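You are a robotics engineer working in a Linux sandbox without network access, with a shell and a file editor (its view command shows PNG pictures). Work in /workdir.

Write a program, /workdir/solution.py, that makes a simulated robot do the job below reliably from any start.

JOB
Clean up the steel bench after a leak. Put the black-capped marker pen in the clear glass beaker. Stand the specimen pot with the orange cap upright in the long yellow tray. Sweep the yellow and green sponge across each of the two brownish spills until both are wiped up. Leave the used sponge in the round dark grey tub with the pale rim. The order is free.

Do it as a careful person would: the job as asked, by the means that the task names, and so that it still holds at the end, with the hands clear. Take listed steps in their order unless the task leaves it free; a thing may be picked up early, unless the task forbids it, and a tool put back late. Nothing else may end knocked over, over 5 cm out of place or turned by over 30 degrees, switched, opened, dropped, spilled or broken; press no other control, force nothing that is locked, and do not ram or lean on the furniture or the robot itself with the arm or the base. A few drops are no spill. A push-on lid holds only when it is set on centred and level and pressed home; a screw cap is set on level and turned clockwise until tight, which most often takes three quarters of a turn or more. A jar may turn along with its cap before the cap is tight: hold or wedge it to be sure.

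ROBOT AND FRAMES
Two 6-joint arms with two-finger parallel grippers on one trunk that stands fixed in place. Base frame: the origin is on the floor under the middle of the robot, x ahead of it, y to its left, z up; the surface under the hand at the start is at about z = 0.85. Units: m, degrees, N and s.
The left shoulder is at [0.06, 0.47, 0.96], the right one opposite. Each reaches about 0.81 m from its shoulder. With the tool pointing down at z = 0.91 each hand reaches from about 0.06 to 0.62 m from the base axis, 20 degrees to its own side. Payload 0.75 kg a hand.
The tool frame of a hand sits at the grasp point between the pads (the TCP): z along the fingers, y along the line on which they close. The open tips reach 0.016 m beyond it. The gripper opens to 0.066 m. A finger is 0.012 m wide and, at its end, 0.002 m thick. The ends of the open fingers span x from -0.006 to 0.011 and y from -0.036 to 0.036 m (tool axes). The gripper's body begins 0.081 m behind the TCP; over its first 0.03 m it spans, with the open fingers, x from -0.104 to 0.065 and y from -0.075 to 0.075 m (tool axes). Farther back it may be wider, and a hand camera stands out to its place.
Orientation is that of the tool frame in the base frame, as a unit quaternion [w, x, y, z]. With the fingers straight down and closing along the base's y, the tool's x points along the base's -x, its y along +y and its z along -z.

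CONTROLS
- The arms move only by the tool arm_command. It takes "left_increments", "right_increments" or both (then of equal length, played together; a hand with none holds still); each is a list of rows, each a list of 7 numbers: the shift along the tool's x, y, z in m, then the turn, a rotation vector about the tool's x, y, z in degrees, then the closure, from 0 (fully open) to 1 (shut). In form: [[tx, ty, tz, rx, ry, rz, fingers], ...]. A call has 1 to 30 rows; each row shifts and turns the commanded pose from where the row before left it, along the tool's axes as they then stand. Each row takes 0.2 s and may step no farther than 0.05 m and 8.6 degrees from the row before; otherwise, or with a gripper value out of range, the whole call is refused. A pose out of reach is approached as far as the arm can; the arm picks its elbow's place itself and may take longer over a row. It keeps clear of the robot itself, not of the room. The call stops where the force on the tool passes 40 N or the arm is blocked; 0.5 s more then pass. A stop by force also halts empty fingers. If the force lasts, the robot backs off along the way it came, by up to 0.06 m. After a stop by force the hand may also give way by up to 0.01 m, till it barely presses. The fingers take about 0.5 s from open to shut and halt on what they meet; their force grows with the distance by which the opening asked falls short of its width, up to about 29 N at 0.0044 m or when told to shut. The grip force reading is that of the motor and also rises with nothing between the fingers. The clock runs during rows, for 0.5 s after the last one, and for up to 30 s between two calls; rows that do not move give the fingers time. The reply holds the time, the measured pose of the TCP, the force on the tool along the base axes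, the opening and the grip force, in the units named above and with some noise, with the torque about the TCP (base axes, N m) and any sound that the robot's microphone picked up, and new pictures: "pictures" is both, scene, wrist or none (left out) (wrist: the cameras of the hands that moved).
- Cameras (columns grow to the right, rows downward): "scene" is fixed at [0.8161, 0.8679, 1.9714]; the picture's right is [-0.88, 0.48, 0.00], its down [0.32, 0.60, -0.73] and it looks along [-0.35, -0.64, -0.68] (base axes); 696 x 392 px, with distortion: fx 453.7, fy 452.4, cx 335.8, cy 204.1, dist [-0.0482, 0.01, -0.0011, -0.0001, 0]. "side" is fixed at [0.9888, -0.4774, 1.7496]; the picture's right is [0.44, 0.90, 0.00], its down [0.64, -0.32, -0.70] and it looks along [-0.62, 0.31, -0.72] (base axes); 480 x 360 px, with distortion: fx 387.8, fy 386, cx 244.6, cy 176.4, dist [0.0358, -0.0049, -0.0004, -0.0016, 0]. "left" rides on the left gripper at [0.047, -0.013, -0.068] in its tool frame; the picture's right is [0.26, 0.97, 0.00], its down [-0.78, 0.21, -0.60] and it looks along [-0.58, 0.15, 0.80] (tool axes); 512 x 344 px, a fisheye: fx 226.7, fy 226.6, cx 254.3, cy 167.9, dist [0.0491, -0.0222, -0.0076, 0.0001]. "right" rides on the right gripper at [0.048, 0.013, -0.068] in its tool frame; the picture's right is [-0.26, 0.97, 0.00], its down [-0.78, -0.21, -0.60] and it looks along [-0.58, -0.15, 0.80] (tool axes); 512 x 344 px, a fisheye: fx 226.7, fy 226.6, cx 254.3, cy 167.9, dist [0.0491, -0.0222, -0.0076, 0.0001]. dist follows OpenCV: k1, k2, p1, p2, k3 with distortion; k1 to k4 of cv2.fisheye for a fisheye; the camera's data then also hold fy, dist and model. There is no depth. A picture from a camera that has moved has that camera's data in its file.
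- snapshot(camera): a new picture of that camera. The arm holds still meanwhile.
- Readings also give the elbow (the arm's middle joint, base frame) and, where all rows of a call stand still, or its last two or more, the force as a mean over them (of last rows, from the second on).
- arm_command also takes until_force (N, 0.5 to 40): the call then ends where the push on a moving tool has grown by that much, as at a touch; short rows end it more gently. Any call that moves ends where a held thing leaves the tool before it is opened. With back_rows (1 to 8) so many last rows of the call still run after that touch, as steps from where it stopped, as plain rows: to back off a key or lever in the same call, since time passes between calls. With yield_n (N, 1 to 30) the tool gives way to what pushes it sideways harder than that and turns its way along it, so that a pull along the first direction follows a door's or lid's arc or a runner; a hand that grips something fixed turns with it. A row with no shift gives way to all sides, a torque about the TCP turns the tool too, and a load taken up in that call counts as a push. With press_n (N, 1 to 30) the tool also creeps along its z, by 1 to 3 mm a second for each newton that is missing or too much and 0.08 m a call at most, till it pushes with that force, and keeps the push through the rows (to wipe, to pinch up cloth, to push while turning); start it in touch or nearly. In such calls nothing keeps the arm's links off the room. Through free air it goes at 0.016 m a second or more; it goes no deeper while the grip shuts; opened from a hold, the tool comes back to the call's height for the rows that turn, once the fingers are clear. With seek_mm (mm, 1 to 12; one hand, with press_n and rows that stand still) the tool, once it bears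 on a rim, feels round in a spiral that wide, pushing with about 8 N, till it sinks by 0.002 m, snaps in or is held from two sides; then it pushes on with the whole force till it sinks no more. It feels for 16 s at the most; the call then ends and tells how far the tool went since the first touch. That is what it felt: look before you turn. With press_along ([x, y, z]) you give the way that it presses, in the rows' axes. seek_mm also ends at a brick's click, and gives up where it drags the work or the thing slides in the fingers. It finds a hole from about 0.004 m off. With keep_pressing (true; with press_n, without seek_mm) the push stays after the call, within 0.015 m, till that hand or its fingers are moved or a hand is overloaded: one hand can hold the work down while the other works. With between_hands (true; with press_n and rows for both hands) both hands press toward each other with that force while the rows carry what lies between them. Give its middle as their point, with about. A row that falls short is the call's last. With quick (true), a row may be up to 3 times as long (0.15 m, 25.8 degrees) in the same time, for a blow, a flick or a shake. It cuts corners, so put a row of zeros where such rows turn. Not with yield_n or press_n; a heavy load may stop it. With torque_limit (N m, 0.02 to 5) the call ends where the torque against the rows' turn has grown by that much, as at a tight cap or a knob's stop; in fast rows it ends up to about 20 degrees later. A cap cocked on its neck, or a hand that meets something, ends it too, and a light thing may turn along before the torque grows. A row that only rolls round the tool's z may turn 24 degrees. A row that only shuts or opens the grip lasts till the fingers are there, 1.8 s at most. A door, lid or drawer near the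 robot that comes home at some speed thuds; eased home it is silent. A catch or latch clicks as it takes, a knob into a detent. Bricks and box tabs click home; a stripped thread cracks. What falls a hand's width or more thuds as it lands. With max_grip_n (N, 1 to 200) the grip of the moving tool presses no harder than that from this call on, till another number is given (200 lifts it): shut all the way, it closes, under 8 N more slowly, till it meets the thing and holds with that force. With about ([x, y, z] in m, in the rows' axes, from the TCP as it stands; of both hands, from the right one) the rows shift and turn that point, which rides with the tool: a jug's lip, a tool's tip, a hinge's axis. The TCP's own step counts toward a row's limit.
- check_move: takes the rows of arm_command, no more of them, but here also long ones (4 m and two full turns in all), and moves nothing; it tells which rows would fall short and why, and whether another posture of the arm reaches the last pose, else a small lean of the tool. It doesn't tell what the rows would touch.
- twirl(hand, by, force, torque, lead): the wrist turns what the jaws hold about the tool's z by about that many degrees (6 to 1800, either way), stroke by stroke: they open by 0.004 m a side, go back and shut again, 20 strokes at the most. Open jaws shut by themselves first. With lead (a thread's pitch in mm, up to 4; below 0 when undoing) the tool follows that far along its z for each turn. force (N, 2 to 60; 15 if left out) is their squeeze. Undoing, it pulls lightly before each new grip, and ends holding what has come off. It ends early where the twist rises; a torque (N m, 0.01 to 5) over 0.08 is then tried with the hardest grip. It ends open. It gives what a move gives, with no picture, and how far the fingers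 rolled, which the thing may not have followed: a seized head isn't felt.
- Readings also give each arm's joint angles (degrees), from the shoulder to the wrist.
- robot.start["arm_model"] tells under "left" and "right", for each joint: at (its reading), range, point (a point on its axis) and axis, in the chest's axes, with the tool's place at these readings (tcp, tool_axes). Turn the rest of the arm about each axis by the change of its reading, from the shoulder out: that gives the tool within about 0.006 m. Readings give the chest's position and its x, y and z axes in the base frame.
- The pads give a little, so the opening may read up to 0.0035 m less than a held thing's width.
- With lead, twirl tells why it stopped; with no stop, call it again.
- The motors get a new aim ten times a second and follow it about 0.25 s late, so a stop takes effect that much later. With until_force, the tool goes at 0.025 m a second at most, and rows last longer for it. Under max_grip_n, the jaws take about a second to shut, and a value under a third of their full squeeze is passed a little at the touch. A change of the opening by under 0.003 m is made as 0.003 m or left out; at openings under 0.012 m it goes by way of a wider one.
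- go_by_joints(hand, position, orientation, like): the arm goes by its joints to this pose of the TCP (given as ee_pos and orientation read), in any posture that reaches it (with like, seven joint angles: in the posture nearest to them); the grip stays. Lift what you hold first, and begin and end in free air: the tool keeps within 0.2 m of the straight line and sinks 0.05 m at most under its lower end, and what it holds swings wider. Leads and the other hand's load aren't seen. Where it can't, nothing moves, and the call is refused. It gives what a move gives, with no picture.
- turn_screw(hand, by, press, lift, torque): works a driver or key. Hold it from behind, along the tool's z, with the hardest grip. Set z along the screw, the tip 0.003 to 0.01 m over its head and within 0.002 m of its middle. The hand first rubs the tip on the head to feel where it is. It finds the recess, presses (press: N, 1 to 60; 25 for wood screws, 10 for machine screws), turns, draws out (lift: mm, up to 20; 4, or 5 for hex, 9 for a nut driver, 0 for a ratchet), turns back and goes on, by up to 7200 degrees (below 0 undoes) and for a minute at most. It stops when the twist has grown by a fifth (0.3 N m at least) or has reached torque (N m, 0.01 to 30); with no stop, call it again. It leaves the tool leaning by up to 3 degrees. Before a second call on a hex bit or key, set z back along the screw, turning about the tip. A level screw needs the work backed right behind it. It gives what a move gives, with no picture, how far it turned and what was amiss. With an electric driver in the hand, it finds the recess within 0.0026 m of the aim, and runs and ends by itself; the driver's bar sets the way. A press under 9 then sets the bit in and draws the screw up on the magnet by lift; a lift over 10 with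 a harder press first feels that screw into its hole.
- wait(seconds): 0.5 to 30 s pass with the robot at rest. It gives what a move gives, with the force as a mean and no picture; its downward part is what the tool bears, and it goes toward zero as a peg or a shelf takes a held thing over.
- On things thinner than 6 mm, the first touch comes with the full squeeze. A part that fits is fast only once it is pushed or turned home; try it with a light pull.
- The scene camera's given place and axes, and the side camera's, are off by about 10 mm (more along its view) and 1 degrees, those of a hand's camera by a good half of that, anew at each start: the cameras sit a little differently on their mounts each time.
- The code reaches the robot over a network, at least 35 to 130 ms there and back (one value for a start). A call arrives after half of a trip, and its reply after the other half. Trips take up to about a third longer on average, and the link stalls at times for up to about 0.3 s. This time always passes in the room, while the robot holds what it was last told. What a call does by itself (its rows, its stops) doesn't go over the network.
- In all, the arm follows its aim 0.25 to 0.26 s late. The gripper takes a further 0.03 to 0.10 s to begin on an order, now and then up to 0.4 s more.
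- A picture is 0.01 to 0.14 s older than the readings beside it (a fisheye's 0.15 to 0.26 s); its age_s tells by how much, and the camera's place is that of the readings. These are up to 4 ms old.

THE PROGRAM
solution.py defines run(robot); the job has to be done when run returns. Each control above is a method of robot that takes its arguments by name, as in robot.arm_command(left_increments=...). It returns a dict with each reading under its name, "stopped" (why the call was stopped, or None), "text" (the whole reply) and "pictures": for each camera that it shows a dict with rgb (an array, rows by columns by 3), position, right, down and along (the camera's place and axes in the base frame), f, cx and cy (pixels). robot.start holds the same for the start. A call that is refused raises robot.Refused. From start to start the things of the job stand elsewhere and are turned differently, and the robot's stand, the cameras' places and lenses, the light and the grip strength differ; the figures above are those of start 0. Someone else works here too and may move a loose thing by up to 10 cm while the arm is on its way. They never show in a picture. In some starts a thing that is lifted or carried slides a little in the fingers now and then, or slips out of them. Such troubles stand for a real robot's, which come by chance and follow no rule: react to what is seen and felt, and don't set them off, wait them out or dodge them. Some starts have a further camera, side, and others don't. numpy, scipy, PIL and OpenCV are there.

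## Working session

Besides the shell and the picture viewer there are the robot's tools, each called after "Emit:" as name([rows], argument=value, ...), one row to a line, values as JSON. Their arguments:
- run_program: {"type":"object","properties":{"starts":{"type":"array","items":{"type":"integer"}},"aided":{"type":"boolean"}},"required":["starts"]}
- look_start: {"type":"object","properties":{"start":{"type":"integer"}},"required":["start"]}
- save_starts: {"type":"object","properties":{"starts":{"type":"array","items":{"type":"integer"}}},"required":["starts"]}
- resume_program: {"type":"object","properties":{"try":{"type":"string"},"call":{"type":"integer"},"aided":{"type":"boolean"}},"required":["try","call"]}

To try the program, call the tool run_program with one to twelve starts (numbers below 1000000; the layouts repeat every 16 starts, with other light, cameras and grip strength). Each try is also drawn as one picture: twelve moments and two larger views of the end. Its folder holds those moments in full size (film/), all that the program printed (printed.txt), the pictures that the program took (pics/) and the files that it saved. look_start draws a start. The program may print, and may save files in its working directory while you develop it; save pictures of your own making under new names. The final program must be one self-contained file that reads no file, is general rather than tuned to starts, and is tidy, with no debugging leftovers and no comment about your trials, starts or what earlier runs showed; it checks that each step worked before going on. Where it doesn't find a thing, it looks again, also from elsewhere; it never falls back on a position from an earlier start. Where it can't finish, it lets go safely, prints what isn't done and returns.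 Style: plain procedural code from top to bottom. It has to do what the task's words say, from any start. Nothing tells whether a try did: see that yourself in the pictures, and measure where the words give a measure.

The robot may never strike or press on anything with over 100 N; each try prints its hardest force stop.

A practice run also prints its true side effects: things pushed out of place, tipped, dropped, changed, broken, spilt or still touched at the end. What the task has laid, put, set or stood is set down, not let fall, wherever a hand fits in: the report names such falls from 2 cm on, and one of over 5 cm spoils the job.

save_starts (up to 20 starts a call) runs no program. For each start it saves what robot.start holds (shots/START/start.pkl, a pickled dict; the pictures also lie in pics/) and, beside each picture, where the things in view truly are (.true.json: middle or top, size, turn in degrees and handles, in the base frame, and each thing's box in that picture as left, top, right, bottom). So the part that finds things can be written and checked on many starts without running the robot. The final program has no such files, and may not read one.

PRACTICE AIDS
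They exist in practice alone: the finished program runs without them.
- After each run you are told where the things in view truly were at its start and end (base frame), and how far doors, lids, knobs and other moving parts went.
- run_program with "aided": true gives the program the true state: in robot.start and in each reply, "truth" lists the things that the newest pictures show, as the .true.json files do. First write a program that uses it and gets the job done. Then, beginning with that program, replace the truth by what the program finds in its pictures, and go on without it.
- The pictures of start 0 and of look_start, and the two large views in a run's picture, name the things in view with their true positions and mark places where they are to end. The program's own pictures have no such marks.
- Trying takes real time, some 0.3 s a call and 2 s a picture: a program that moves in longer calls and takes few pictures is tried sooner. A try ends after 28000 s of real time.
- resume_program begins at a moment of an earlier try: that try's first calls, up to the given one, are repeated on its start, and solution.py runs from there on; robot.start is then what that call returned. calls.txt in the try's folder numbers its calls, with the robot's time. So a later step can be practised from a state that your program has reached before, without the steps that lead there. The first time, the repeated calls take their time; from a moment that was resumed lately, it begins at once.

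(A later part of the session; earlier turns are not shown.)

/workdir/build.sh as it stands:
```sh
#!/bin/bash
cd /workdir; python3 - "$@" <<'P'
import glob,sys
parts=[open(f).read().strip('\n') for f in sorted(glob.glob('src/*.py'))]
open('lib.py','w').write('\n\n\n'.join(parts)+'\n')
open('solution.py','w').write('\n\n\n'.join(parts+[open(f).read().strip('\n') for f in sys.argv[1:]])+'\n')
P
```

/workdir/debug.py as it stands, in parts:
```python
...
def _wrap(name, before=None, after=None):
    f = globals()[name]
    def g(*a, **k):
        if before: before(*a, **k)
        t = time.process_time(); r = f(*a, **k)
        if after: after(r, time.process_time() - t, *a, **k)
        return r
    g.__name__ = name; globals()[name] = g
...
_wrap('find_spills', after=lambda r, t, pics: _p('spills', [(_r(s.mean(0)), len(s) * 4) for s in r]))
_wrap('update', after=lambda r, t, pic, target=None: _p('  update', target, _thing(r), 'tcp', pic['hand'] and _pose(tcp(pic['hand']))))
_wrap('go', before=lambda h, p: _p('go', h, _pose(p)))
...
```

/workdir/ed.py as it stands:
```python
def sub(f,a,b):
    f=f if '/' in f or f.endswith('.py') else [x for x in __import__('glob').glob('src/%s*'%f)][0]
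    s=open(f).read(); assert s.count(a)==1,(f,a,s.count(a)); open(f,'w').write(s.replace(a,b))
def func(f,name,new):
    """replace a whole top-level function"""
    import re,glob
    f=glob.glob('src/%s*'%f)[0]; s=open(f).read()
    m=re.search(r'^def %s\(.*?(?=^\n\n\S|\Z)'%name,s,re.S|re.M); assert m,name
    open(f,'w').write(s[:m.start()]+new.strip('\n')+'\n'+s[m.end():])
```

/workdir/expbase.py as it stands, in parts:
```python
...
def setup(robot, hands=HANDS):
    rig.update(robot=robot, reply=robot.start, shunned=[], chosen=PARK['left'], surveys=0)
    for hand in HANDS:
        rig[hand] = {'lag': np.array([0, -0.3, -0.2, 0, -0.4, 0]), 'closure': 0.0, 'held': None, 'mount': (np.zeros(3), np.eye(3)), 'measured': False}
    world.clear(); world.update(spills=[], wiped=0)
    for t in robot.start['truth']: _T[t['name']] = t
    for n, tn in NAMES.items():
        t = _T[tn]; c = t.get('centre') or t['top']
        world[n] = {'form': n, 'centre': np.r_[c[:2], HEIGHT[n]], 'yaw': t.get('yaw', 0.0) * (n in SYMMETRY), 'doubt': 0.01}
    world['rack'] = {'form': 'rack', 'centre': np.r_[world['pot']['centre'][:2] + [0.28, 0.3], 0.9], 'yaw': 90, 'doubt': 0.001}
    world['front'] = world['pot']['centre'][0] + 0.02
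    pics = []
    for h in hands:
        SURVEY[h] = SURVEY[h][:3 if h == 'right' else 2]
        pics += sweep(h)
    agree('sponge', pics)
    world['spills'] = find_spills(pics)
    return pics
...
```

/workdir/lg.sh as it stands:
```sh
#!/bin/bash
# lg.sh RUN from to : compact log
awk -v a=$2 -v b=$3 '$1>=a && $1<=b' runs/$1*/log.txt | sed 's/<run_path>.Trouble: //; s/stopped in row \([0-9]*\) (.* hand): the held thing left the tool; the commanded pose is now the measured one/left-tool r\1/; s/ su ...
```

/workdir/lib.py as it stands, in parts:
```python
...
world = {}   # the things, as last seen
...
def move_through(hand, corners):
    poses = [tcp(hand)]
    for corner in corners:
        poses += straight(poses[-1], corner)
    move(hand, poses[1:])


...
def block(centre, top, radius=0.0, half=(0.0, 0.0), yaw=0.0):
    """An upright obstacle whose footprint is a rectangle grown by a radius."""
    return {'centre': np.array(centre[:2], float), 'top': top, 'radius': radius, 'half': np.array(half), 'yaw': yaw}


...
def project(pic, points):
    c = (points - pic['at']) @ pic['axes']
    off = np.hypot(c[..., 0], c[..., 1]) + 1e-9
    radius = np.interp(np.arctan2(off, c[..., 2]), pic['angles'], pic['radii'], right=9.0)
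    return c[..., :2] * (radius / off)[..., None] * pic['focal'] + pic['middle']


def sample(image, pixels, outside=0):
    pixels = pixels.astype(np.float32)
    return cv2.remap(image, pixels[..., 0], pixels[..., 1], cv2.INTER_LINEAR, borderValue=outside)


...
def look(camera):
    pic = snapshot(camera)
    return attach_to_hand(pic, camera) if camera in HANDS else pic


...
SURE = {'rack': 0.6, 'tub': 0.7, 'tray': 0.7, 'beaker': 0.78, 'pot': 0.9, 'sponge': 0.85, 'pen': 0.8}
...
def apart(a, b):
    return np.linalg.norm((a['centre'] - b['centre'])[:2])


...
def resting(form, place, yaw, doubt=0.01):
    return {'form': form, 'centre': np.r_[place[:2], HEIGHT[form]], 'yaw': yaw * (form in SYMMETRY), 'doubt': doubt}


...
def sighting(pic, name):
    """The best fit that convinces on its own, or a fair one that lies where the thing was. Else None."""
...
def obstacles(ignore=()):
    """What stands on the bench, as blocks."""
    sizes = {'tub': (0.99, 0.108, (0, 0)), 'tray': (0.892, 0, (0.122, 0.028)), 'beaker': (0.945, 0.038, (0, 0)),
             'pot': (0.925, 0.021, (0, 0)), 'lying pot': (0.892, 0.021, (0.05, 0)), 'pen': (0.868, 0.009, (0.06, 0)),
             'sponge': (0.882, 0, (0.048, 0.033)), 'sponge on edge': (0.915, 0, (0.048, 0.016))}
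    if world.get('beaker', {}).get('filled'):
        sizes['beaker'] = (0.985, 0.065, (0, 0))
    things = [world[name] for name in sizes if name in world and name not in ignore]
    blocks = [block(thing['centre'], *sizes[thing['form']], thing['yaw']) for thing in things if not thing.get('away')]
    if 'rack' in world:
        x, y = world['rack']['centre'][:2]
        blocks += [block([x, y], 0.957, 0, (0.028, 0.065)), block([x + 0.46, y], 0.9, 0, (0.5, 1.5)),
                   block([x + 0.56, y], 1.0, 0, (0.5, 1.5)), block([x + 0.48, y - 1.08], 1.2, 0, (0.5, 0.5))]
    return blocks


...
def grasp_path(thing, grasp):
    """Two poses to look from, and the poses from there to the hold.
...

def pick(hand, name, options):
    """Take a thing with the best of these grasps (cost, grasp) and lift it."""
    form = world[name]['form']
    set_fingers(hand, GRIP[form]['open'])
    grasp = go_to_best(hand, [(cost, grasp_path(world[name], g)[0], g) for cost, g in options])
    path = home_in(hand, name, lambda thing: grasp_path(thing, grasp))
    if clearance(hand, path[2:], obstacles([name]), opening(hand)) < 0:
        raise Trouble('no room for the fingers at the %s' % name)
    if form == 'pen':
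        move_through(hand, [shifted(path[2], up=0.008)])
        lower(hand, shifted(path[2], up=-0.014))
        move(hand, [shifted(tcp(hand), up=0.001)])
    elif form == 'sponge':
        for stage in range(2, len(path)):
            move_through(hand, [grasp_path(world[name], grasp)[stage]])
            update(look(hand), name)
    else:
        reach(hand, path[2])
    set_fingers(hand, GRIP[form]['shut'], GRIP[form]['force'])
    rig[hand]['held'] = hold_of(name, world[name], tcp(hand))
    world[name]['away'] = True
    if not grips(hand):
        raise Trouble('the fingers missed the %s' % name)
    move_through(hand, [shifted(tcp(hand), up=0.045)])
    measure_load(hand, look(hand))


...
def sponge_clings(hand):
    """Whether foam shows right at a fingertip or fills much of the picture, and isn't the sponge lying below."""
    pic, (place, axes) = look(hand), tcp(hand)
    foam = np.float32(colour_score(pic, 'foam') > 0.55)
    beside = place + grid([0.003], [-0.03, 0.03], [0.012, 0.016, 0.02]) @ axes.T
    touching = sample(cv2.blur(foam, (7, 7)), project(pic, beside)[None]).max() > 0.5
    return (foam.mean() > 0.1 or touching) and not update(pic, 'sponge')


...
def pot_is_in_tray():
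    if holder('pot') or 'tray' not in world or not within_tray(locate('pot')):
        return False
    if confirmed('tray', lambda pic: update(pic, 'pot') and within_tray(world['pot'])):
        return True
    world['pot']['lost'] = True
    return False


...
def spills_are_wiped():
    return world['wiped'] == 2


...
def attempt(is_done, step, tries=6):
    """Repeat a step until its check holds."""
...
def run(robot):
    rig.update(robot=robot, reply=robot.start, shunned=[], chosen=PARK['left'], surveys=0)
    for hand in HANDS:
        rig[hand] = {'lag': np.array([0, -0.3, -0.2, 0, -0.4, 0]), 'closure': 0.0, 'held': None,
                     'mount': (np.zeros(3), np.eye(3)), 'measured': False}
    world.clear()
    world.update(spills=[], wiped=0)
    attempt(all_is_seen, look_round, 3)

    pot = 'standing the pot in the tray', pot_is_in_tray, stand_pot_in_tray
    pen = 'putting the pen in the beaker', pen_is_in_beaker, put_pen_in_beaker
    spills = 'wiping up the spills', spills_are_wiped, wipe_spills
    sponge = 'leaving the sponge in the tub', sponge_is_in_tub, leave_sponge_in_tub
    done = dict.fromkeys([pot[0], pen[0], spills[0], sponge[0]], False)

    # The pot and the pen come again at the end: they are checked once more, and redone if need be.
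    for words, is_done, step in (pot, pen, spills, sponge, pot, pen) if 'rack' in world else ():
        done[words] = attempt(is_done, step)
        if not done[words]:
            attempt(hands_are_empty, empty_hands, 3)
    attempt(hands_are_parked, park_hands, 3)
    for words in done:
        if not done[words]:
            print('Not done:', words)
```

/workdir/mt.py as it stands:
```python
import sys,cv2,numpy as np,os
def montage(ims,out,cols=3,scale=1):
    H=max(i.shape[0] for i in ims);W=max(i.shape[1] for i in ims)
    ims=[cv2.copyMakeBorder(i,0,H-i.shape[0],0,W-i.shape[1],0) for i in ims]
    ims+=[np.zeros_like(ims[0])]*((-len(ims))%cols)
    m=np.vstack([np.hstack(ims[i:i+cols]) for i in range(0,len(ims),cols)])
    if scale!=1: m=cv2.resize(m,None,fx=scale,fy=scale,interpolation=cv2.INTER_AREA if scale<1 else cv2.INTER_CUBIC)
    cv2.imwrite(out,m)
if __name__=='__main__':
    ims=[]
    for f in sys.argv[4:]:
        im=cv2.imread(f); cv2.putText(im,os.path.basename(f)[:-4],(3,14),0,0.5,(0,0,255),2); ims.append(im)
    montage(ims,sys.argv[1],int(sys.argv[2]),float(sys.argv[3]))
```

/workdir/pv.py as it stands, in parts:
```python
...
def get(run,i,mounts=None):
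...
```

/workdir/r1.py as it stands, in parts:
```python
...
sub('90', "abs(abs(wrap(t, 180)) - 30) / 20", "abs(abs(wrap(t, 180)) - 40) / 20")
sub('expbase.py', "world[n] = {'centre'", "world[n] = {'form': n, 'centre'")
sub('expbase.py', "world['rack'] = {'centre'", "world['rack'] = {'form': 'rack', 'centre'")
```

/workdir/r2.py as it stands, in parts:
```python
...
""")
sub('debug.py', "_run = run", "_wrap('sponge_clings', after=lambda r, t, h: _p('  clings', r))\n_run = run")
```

```bash
cd /workdir; ./lg.sh 021_start7 0 70 | head -30; ./lg.sh 021_start8 45 125 | grep -v -E "update|  go" | sed 's/\[\[.*\],\(\[[^]]*\]\)\]/\1/' | head -40; ./lg.sh 021_start7 255 285 | grep -v " go"; python3 pv.py plain x0.8 021_start7 10 55 56 021_start8 10 11 14
```

```text
 0.0 go left [0.3,0.13,1.13] hl [-20,0]
 0.0 go right [0.32,-0.47,1.14] hl [0,0]
 8.2 go left [0.39,0.19,1.13] hl [-15,10] (p0)
 10.8 agree sponge [0.395,0.067,0.882] yaw 101 0.1s (p1)
 10.8 spills [([0.505,-0.303],5796),([0.758,0.277],2348)]
 10.8 CYCLE 0 sponge [([0.396,0.077,0.866],None)]
 10.8 PICK left sponge [0.395,0.067,0.882] yaw 101 0.0
 12.8 fingers left (0.066,) 0.065 0.1
 12.8 go left [0.386,0.103,0.982] hl [-79,20]
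 15.6 chose {'turn': 180,'lean': 20,'shift': 0,'side': 1,'cost': 0.0} cost 0.0
 16.6 update sponge [0.394,0.073,0.884] yaw 102 sup 1.00 view 1.00 tcp [0.386,0.106,0.979] hl [-79,20] (p2)
 21.6 update sponge [0.395,0.075,0.886] yaw 102 sup 1.00 view 0.78 tcp [0.408,0.075,0.919] hl [-78,21] (p3)
 25.2 update sponge [0.396,0.075,0.886] yaw 102 sup 1.00 view 0.75 tcp [0.409,0.076,0.903] hl [-78,21] (p4)
 28.8 update sponge [0.395,0.075,0.886] yaw 102 sup 1.00 view 0.82 tcp [0.399,0.076,0.900] hl [-78,21] (p5)
 32.6 update sponge [0.393,0.075,0.885] yaw 101 sup 1.00 view 0.84 tcp [0.395,0.075,0.900] hl [-78,20] (p6)
 36.4 update sponge [0.391,0.075,0.885] yaw 99 sup 0.97 view 0.79 tcp [0.390,0.073,0.895] hl [-79,20] (p7)
 39.9 update sponge [0.386,0.075,0.885] yaw 98 sup 0.99 view 0.85 tcp [0.386,0.072,0.876] hl [-81,20] (p8)
 43.7 fingers left (0.038,200) 0.039 7.4
 45.9 lifted tcp [0.386,0.072,0.921] w 0.039 g 7.5 F [1.8 z 0.910 top 0.927 [[-47,-28,-25],[38,-35,-23],[43,27,-25],[-42,35,-25],[-2,0,-12]]
 45.9 go left [0.641,0.418,0.917] hl [-40,20]
 54.4 chose (array([0.641,0.418,0.872]),array([[-0.720, 0.641, 0.262],
 61.3 lower True at [0.644,0.419,0.870] goal [0.641,0.418,0.847] F [2.2,1.4,15.1]
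 61.3 RELEASE bench
 63.4 fingers left (0.066,) 0.065 0.0
 65.4 update sponge [0.630,0.421,0.884] yaw -42 sup 1.00 view 0.85 tcp [0.627,0.427,0.937] hl [-40,18] (p10)
 65.4 clings False
 65.4 truly z 0.866 top 0.882 [[-42,-29,-85],[47,-36,-85],[52,23,-85],[-37,30,-58],[5,-2,-72]]
 65.4 BACK tcp [0.627,0.427,0.937] w 0.065 g 0.1 F [-2. z 0.866 top 0.882 [[-42,-29,-85],[47,-36,-85],[52,23,-85],[-37,30,-58],[5,-2,-72]]
 65.4 CYCLE 1 sponge [([0.63,0.423,0.866],None)]
 65.4 PICK left sponge [0.630,0.421,0.884] yaw -42 sup 1.00 view 0.85 6.7
 48.6 fingers left (0.038,200) 0.039 7.2
 50.8 lifted tcp [0.312,0.207,0.921] w 0.039 g 6.8 F [1.3 z 0.910 top 0.927 [2,-6,-12]
 50.8 go left [0.588,0.450,0.921] hl [-37,20]
 58.0 chose (array([0.588,0.450,0.876]),array([[-0.748, 0.604, 0.272],
 60.5 lower True at [0.595,0.453,0.914] goal [0.588,0.450,0.851] F [-8.6,1.9,23.1]
 60.5 RELEASE bench
 62.7 fingers left (0.066,) 0.065 0.1
 64.8 clings True
 64.8 truly z 0.953 top 0.987 [3,1,-11]
 69.7 clings True
 69.7 truly z 1.028 top 1.064 [5,1,-8]
 75.7 clings True
 75.7 truly z 1.012 top 1.047 [3,2,-10]
 81.7 clings True
 81.7 truly z 1.048 top 1.085 [5,1,-8]
 88.2 clings True
 88.2 truly z 1.027 top 1.061 [4,2,-10]
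 91.1 fingers left (0.038,) 0.038 5.2
 91.1 TROUBLE the sponge clings to the fingers
 93.1 CYCLE 1 sponge [([0.522,0.481,1.184],None)]
 93.1 PICK left sponge [0.597,0.452,0.882] yaw -37 4.0
 94.6 fingers left (0.066,) 0.065 0.2
 94.6 go left [0.584,0.465,0.987] hl [-37,10]
 97.1 TROUBLE the sponge slipped out of the fingers
 99.1 fingers left (0.066,) 0.065 0.1
 100.9 FIND sponge
 100.9 go left [0.484,0.529,1.057] hl [-30,30]
 102.5 chose None cost 3.9
 103.6 go left [0.527,0.365,1.057] hl [60,30] (p16)
 107.4 chose None cost 4.7
 110.9 agree sponge [0.498,0.474,0.882] yaw 124 0.3s (p19)
 110.9 CYCLE 2 sponge [([0.511,0.473,0.866],None)]
 110.9 PICK left sponge [0.498,0.474,0.882] yaw 124 5.1
 112.7 fingers left (0.066,) 0.065 0.1
 112.7 go left [0.525,0.430,0.975] hl [124,28]
 115.5 chose {'turn': 0,'lean': 28,'shift': 0,'side': -1,'cost': 0.533} cost 5.1
 258.6 update sponge [0.631,0.420,0.881] yaw -34 sup 0.94 view 0.86 tcp [0.626,0.409,0.900] hl [-34,21] (p52)
 262.3 update sponge [0.634,0.421,0.882] yaw -35 sup 0.99 view 0.88 tcp [0.630,0.416,0.894] hl [-34,20] (p53)
 266.0 update sponge [0.636,0.424,0.884] yaw -35 sup 0.96 view 0.88 tcp [0.634,0.421,0.892] hl [-35,20] (p54)
 269.5 update sponge [0.639,0.427,0.886] yaw -34 sup 0.83 view 0.90 tcp [0.637,0.426,0.890] hl [-35,20] (p55)
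 273.0 update sponge [0.642,0.428,0.886] yaw -32 sup 0.84 view 0.88 tcp [0.642,0.427,0.885] hl [-34,20] (p56)
 279.4 fingers left (0.038,200) 0.039 5.1 [2 stops]
 281.2 TROUBLE the sponge slipped out of the fingers [1 stops]
 283.4 fingers left (0.066,) 0.065 0.1
```

View /workdir/v/a.png

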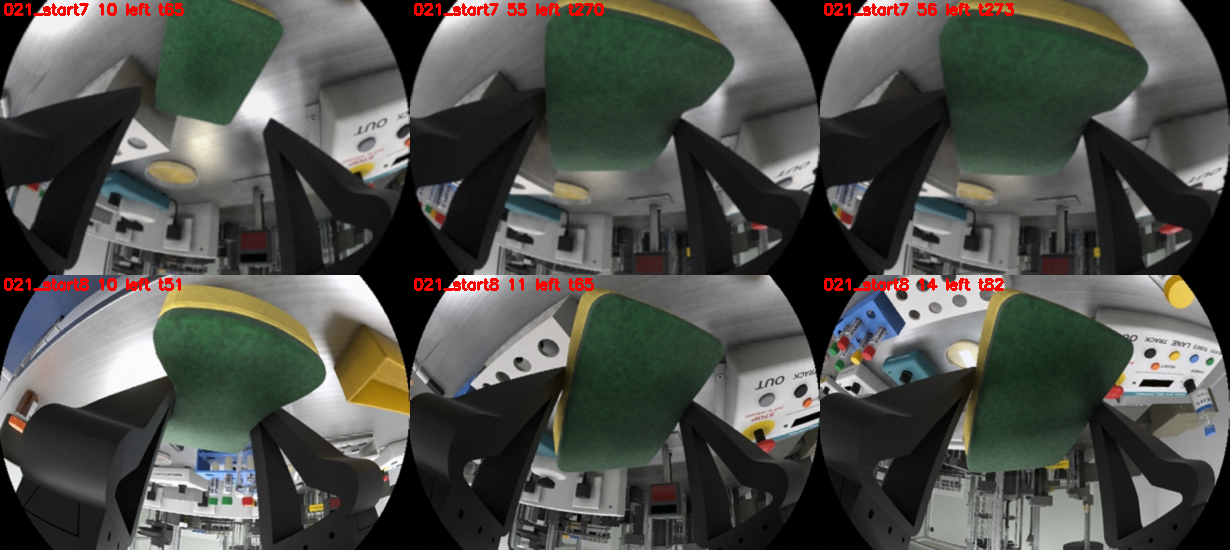

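```bash
cd /workdir; python3 - <<'EOF'
import re,glob
for f in sorted(glob.glob('runs/021*/log.txt')):
    L=open(f).read().splitlines(); out=[]
    for i,l in enumerate(L):
        if 'fingers left (0.038, 200)' in l:
            u=[x for x in L[max(0,i-14):i] if 'update sponge' in x][-3:]
            out.append('/'.join((re.search(r'sup (\S+)',x).group(1)[-3:] if 'sup' in x else '---') for x in u))
    print(f[5:16],*out)
EOF
```

```text
021_start12 .99/.00/.99 .00/.00/.00 .99/.97/.82 .99/.99/.00 .00/.97/.88 .98/.00/.97
021_start14 .00/.00/.00 .00/.00/.00 .97/.00/.00 .00/.00/.00 .99/.00/.99 .99/.97/.00 .00/.00/.00
021_start5/ .00/.00/.00 .00/.00/.00 .00/.00/.87 .00/.00/.00 .97/.00/.83 .00/.99/.00 .00/.00/.00
021_start6/ .99/.99/.97 .00/.00/.00 .00/.99/.93 .99/.99/.00 .00/.99/.91 .00/.99/.97 .00/.00/.99
021_start7/ .00/.97/.99 .99/.97/.00 .00/.00/.87 .00/.99/.99 .00/.00/.82 .96/.83/.84 .99/.94/.90
021_start8/ .00/.00/.00 .87/.74/--- .00/.00/.86 .00/.00/.00 .00/.00/.00 .00/.00/.00
```

```bash
cd /workdir; cat > r3.py <<'EOF'
from ed import *
func('70', 'update', '''
def refresh(pic, name):
    """Take a thing to be where this picture shows it. Returns the sighting."""
    fit = sighting(pic, name)
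    if fit:
        world[name] = dict(world[name], lost=False, **fit)
    return fit


def update(pic, target):
    """Refresh the target, and any other thing that the picture shows better than before or in a new place."""
    for name in [n for n in SURE if n != target and n in world and not world[n].get('away')]:
        old = world[name]
        old['doubt'] *= 1.1
        fit = sighting(pic, name) if np.linalg.norm(old['centre'] - pic['at']) < 0.42 else None
        if fit and (fit['doubt'] < old['doubt'] if fit['expected'] else name != 'rack' and apart(fit, old) < 0.14):
            world[name] = dict(old, **resting(fit['form'], fit['centre'], fit['yaw'], fit['doubt']))
    return refresh(pic, target)
''')
sub('80', """        for stage in range(2, len(path)):
            move_through(hand, [grasp_path(world[name], grasp)[stage]])
            update(look(hand), name)
""", """        straddle(hand, grasp)
""")
sub('80', "def pick(hand, name, options):", '''def straddle(hand, grasp):
    """Get the fingers down on both sides of the flat sponge. If the second one dents its top, nudge it again."""
    for stages in ((2, 3, 4, 5), (3, 3, 4, 5), (3, 3, 4, 5)):
        for stage in stages:
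            move_through(hand, [grasp_path(world['sponge'], grasp)[stage]])
            fit = refresh(look(hand), 'sponge')
        if fit and fit['support'] > 0.9:
            break
    move_through(hand, [grasp_path(world['sponge'], grasp)[6]])


def pick(hand, name, options):''')
sub('80', "not update(pic, 'sponge')", "not refresh(pic, 'sponge')")
sub('90', "lambda pic: update(pic, 'pot') and", "lambda pic: refresh(pic, 'pot') and")
sub('debug.py', "_wrap('update', after=lambda r, t, pic, target=None:", "_wrap('refresh', after=lambda r, t, pic, target:")
sub('expbase.py', "for t in robot.start['truth']: _T[t['name']] = t", "for t in robot.start['truth'][::-1]: _T[t['name']] = t")
EOF
python3 r3.py; ./build.sh debug.py; cat > top.py <<'EOF'
import sys,numpy as np,cv2,lib as S
from pv import get
from mt import montage
ims=[];run=None
xs=np.arange(0.78,0.18,-0.0015); ys=np.arange(0.1,-0.65,-0.0015)
for a in sys.argv[1:]:
    if '_' in a: run=a; continue
    p=get(run,int(a)); W=get(run,-1) and dict(S.world); p=get(run,int(a))
    P=np.stack([*np.meshgrid(xs,ys,indexing='ij'),np.full((len(xs),len(ys)),0.865)],-1)
    im=np.uint8(S.sample(p['rgb'],S.project(p,P))).copy()
    rx,ry=W['rack']['centre'][:2]
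    for d in (0,-0.04,-0.08):
        r=int((0.78-rx-d)/0.0015); cv2.line(im,(0,r),(len(ys),r),(255,0,255),1)
    for d in np.arange(0,-0.9,-0.1):
        c=int((0.1-ry-d)/0.0015); cv2.putText(im,'%.1f'%d,(c-12,len(xs)-5),0,0.4,(255,0,0)); cv2.line(im,(c,len(xs)-30),(c,len(xs)-18),(255,0,0))
    cv2.putText(im,p['tag'],(3,14),0,0.5,(255,0,0)); ims.append(im)
montage(ims,'v/a.png',2,1)
EOF
python3 top.py 012_start1 0 2 012_start2 2 012_start4 2; ./lg.sh 012_start1 500 670 | grep -E "WIPE|  go right|spills| go right" | head -20; grep -E "agree rack|spills \[" runs/012_start1/log.txt | head -3
```

```text
 503.7 go right [0.343,0.017,0.971] hl [59,28]
 518.9 go right [0.32,-0.47,1.14] hl [0,0]
 560.5 go right [0.343,0.016,0.974] hl [59,28]
 586.5 WIPE right [0.446,-0.009] 5088 (p81)
 586.5 go right [0.473,-0.075,0.898] hl [44,28]
 606.1 go right [0.501,-0.045,0.898] hl [44,28] [1 stops]
 620.6 go right [0.382,-0.086,1] hl [-40,0] [2 stops]
 625.3 go right [0.531,-0.101,0.979] hl [80,30] (p82)
 631.3 WIPE right [0.476,-0.182] 5956
 631.3 go right [0.487,-0.252,0.898] hl [27,28]
 653.1 go right [0.531,-0.238,0.898] hl [26,28] [1 stops]
 665.0 go right [0.433,-0.272,1] hl [-25,0]
 668.8 go right [0.351,-0.177,0.979] hl [-55,30] (p84)
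  34.2 agree rack [0.6326, 0.2092, 0.9] yaw 89 sup 0.00 view 0.00 0.7s
  34.2 spills [([0.4452, -0.0085], 5092), ([0.4753, -0.1802], 5948)]
  89.2 agree rack [0.63, 0.2092, 0.9] yaw 89 sup 0.00 view 0.00 0.8s
```

View /workdir/v/a.png

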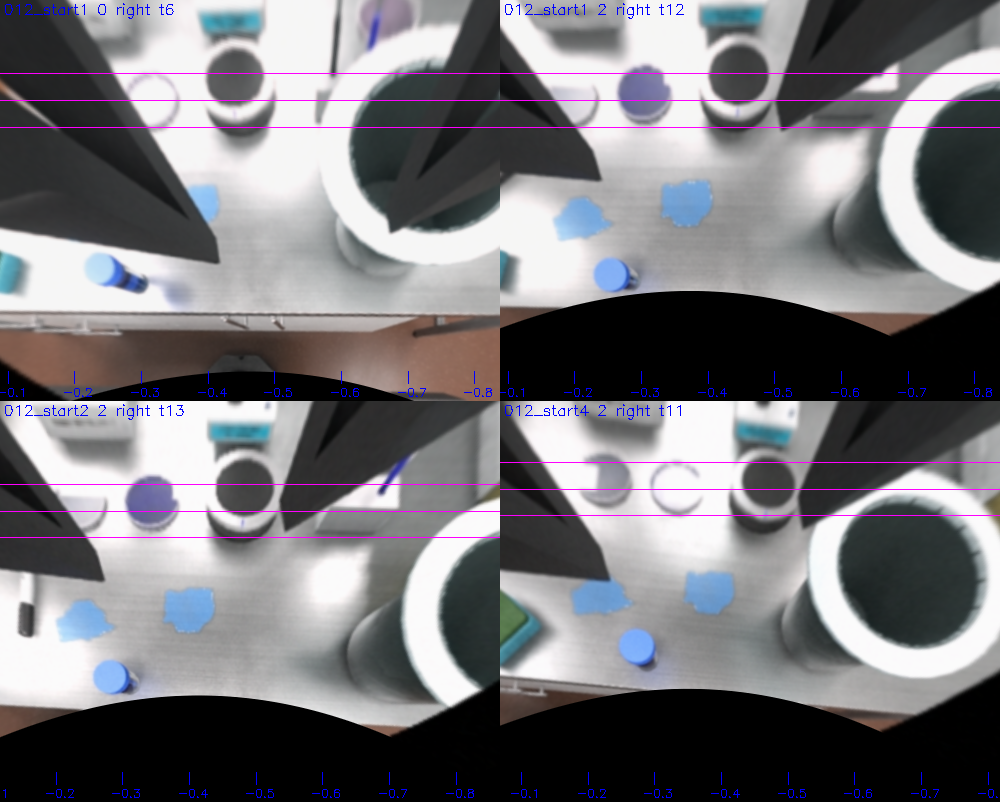

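```bash
cd /workdir; cat > r4.py <<'EOF'
from ed import *
sub('70', "if n != target and n in world", "if n not in (target, 'rack') and n in world")
sub('70', "else name != 'rack' and apart(fit, old) < 0.14)", "else apart(fit, old) < 0.14)")
sub('70', """        blocks += [block([x, y], 0.957, 0, (0.028, 0.065)), block([x + 0.46, y], 0.9, 0, (0.5, 1.5)),
                   block([x + 0.56, y], 1.0, 0, (0.5, 1.5)), block([x + 0.48, y - 1.08], 1.2, 0, (0.5, 0.5))]
""", """        blocks += [block([x, y], 0.957, 0, (0.028, 0.065)),                  # its tubes
                   block([x + 0.46, y], 0.9, 0, (0.5, 1.5)),                 # racks and dishes beside it
                   block([x + 0.44, y - 0.48], 0.885, 0, (0.5, 0.09)),       # turntable
                   block([x + 0.56, y], 1.0, 0, (0.5, 1.5)),                 # instruments behind
                   block([x + 0.48, y - 1.08], 1.2, 0, (0.5, 0.5))]          # wire loops and incubator
""")
s=open('src/90_job.py').read()
a=s.index("    pot = 'standing the pot in the tray'")
s=s[:a]+'''    steps = {'standing the pot in the tray': (pot_is_in_tray, stand_pot_in_tray),
             'putting the pen in the beaker': (pen_is_in_beaker, put_pen_in_beaker),
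             'wiping up the spills': (spills_are_wiped, wipe_spills),
             'leaving the sponge in the tub': (sponge_is_in_tub, leave_sponge_in_tub)}
    done = dict.fromkeys(steps, False)

    # The second round checks everything once more and redoes what is amiss. Until then the sponge waits for the wiping.
    for last_round in (False, True) if 'rack' in world else ():
        for words, (is_done, step) in steps.items():
            if last_round or step is not leave_sponge_in_tub or spills_are_wiped():
                done[words] = attempt(is_done, step)
            if not done[words]:
                attempt(hands_are_empty, empty_hands, 3)
    attempt(hands_are_parked, park_hands, 3)
    for words in steps:
        if not done[words]:
            print('Not done:', words)
'''
open('src/90_job.py','w').write(s)
EOF
python3 r4.py; ./build.sh debug.py; python3 -c "import solution"; rm -f log.txt; python3 -m pyflakes lib.py 2>&1 | head
```

```text
python3.13: No module named pyflakes
```

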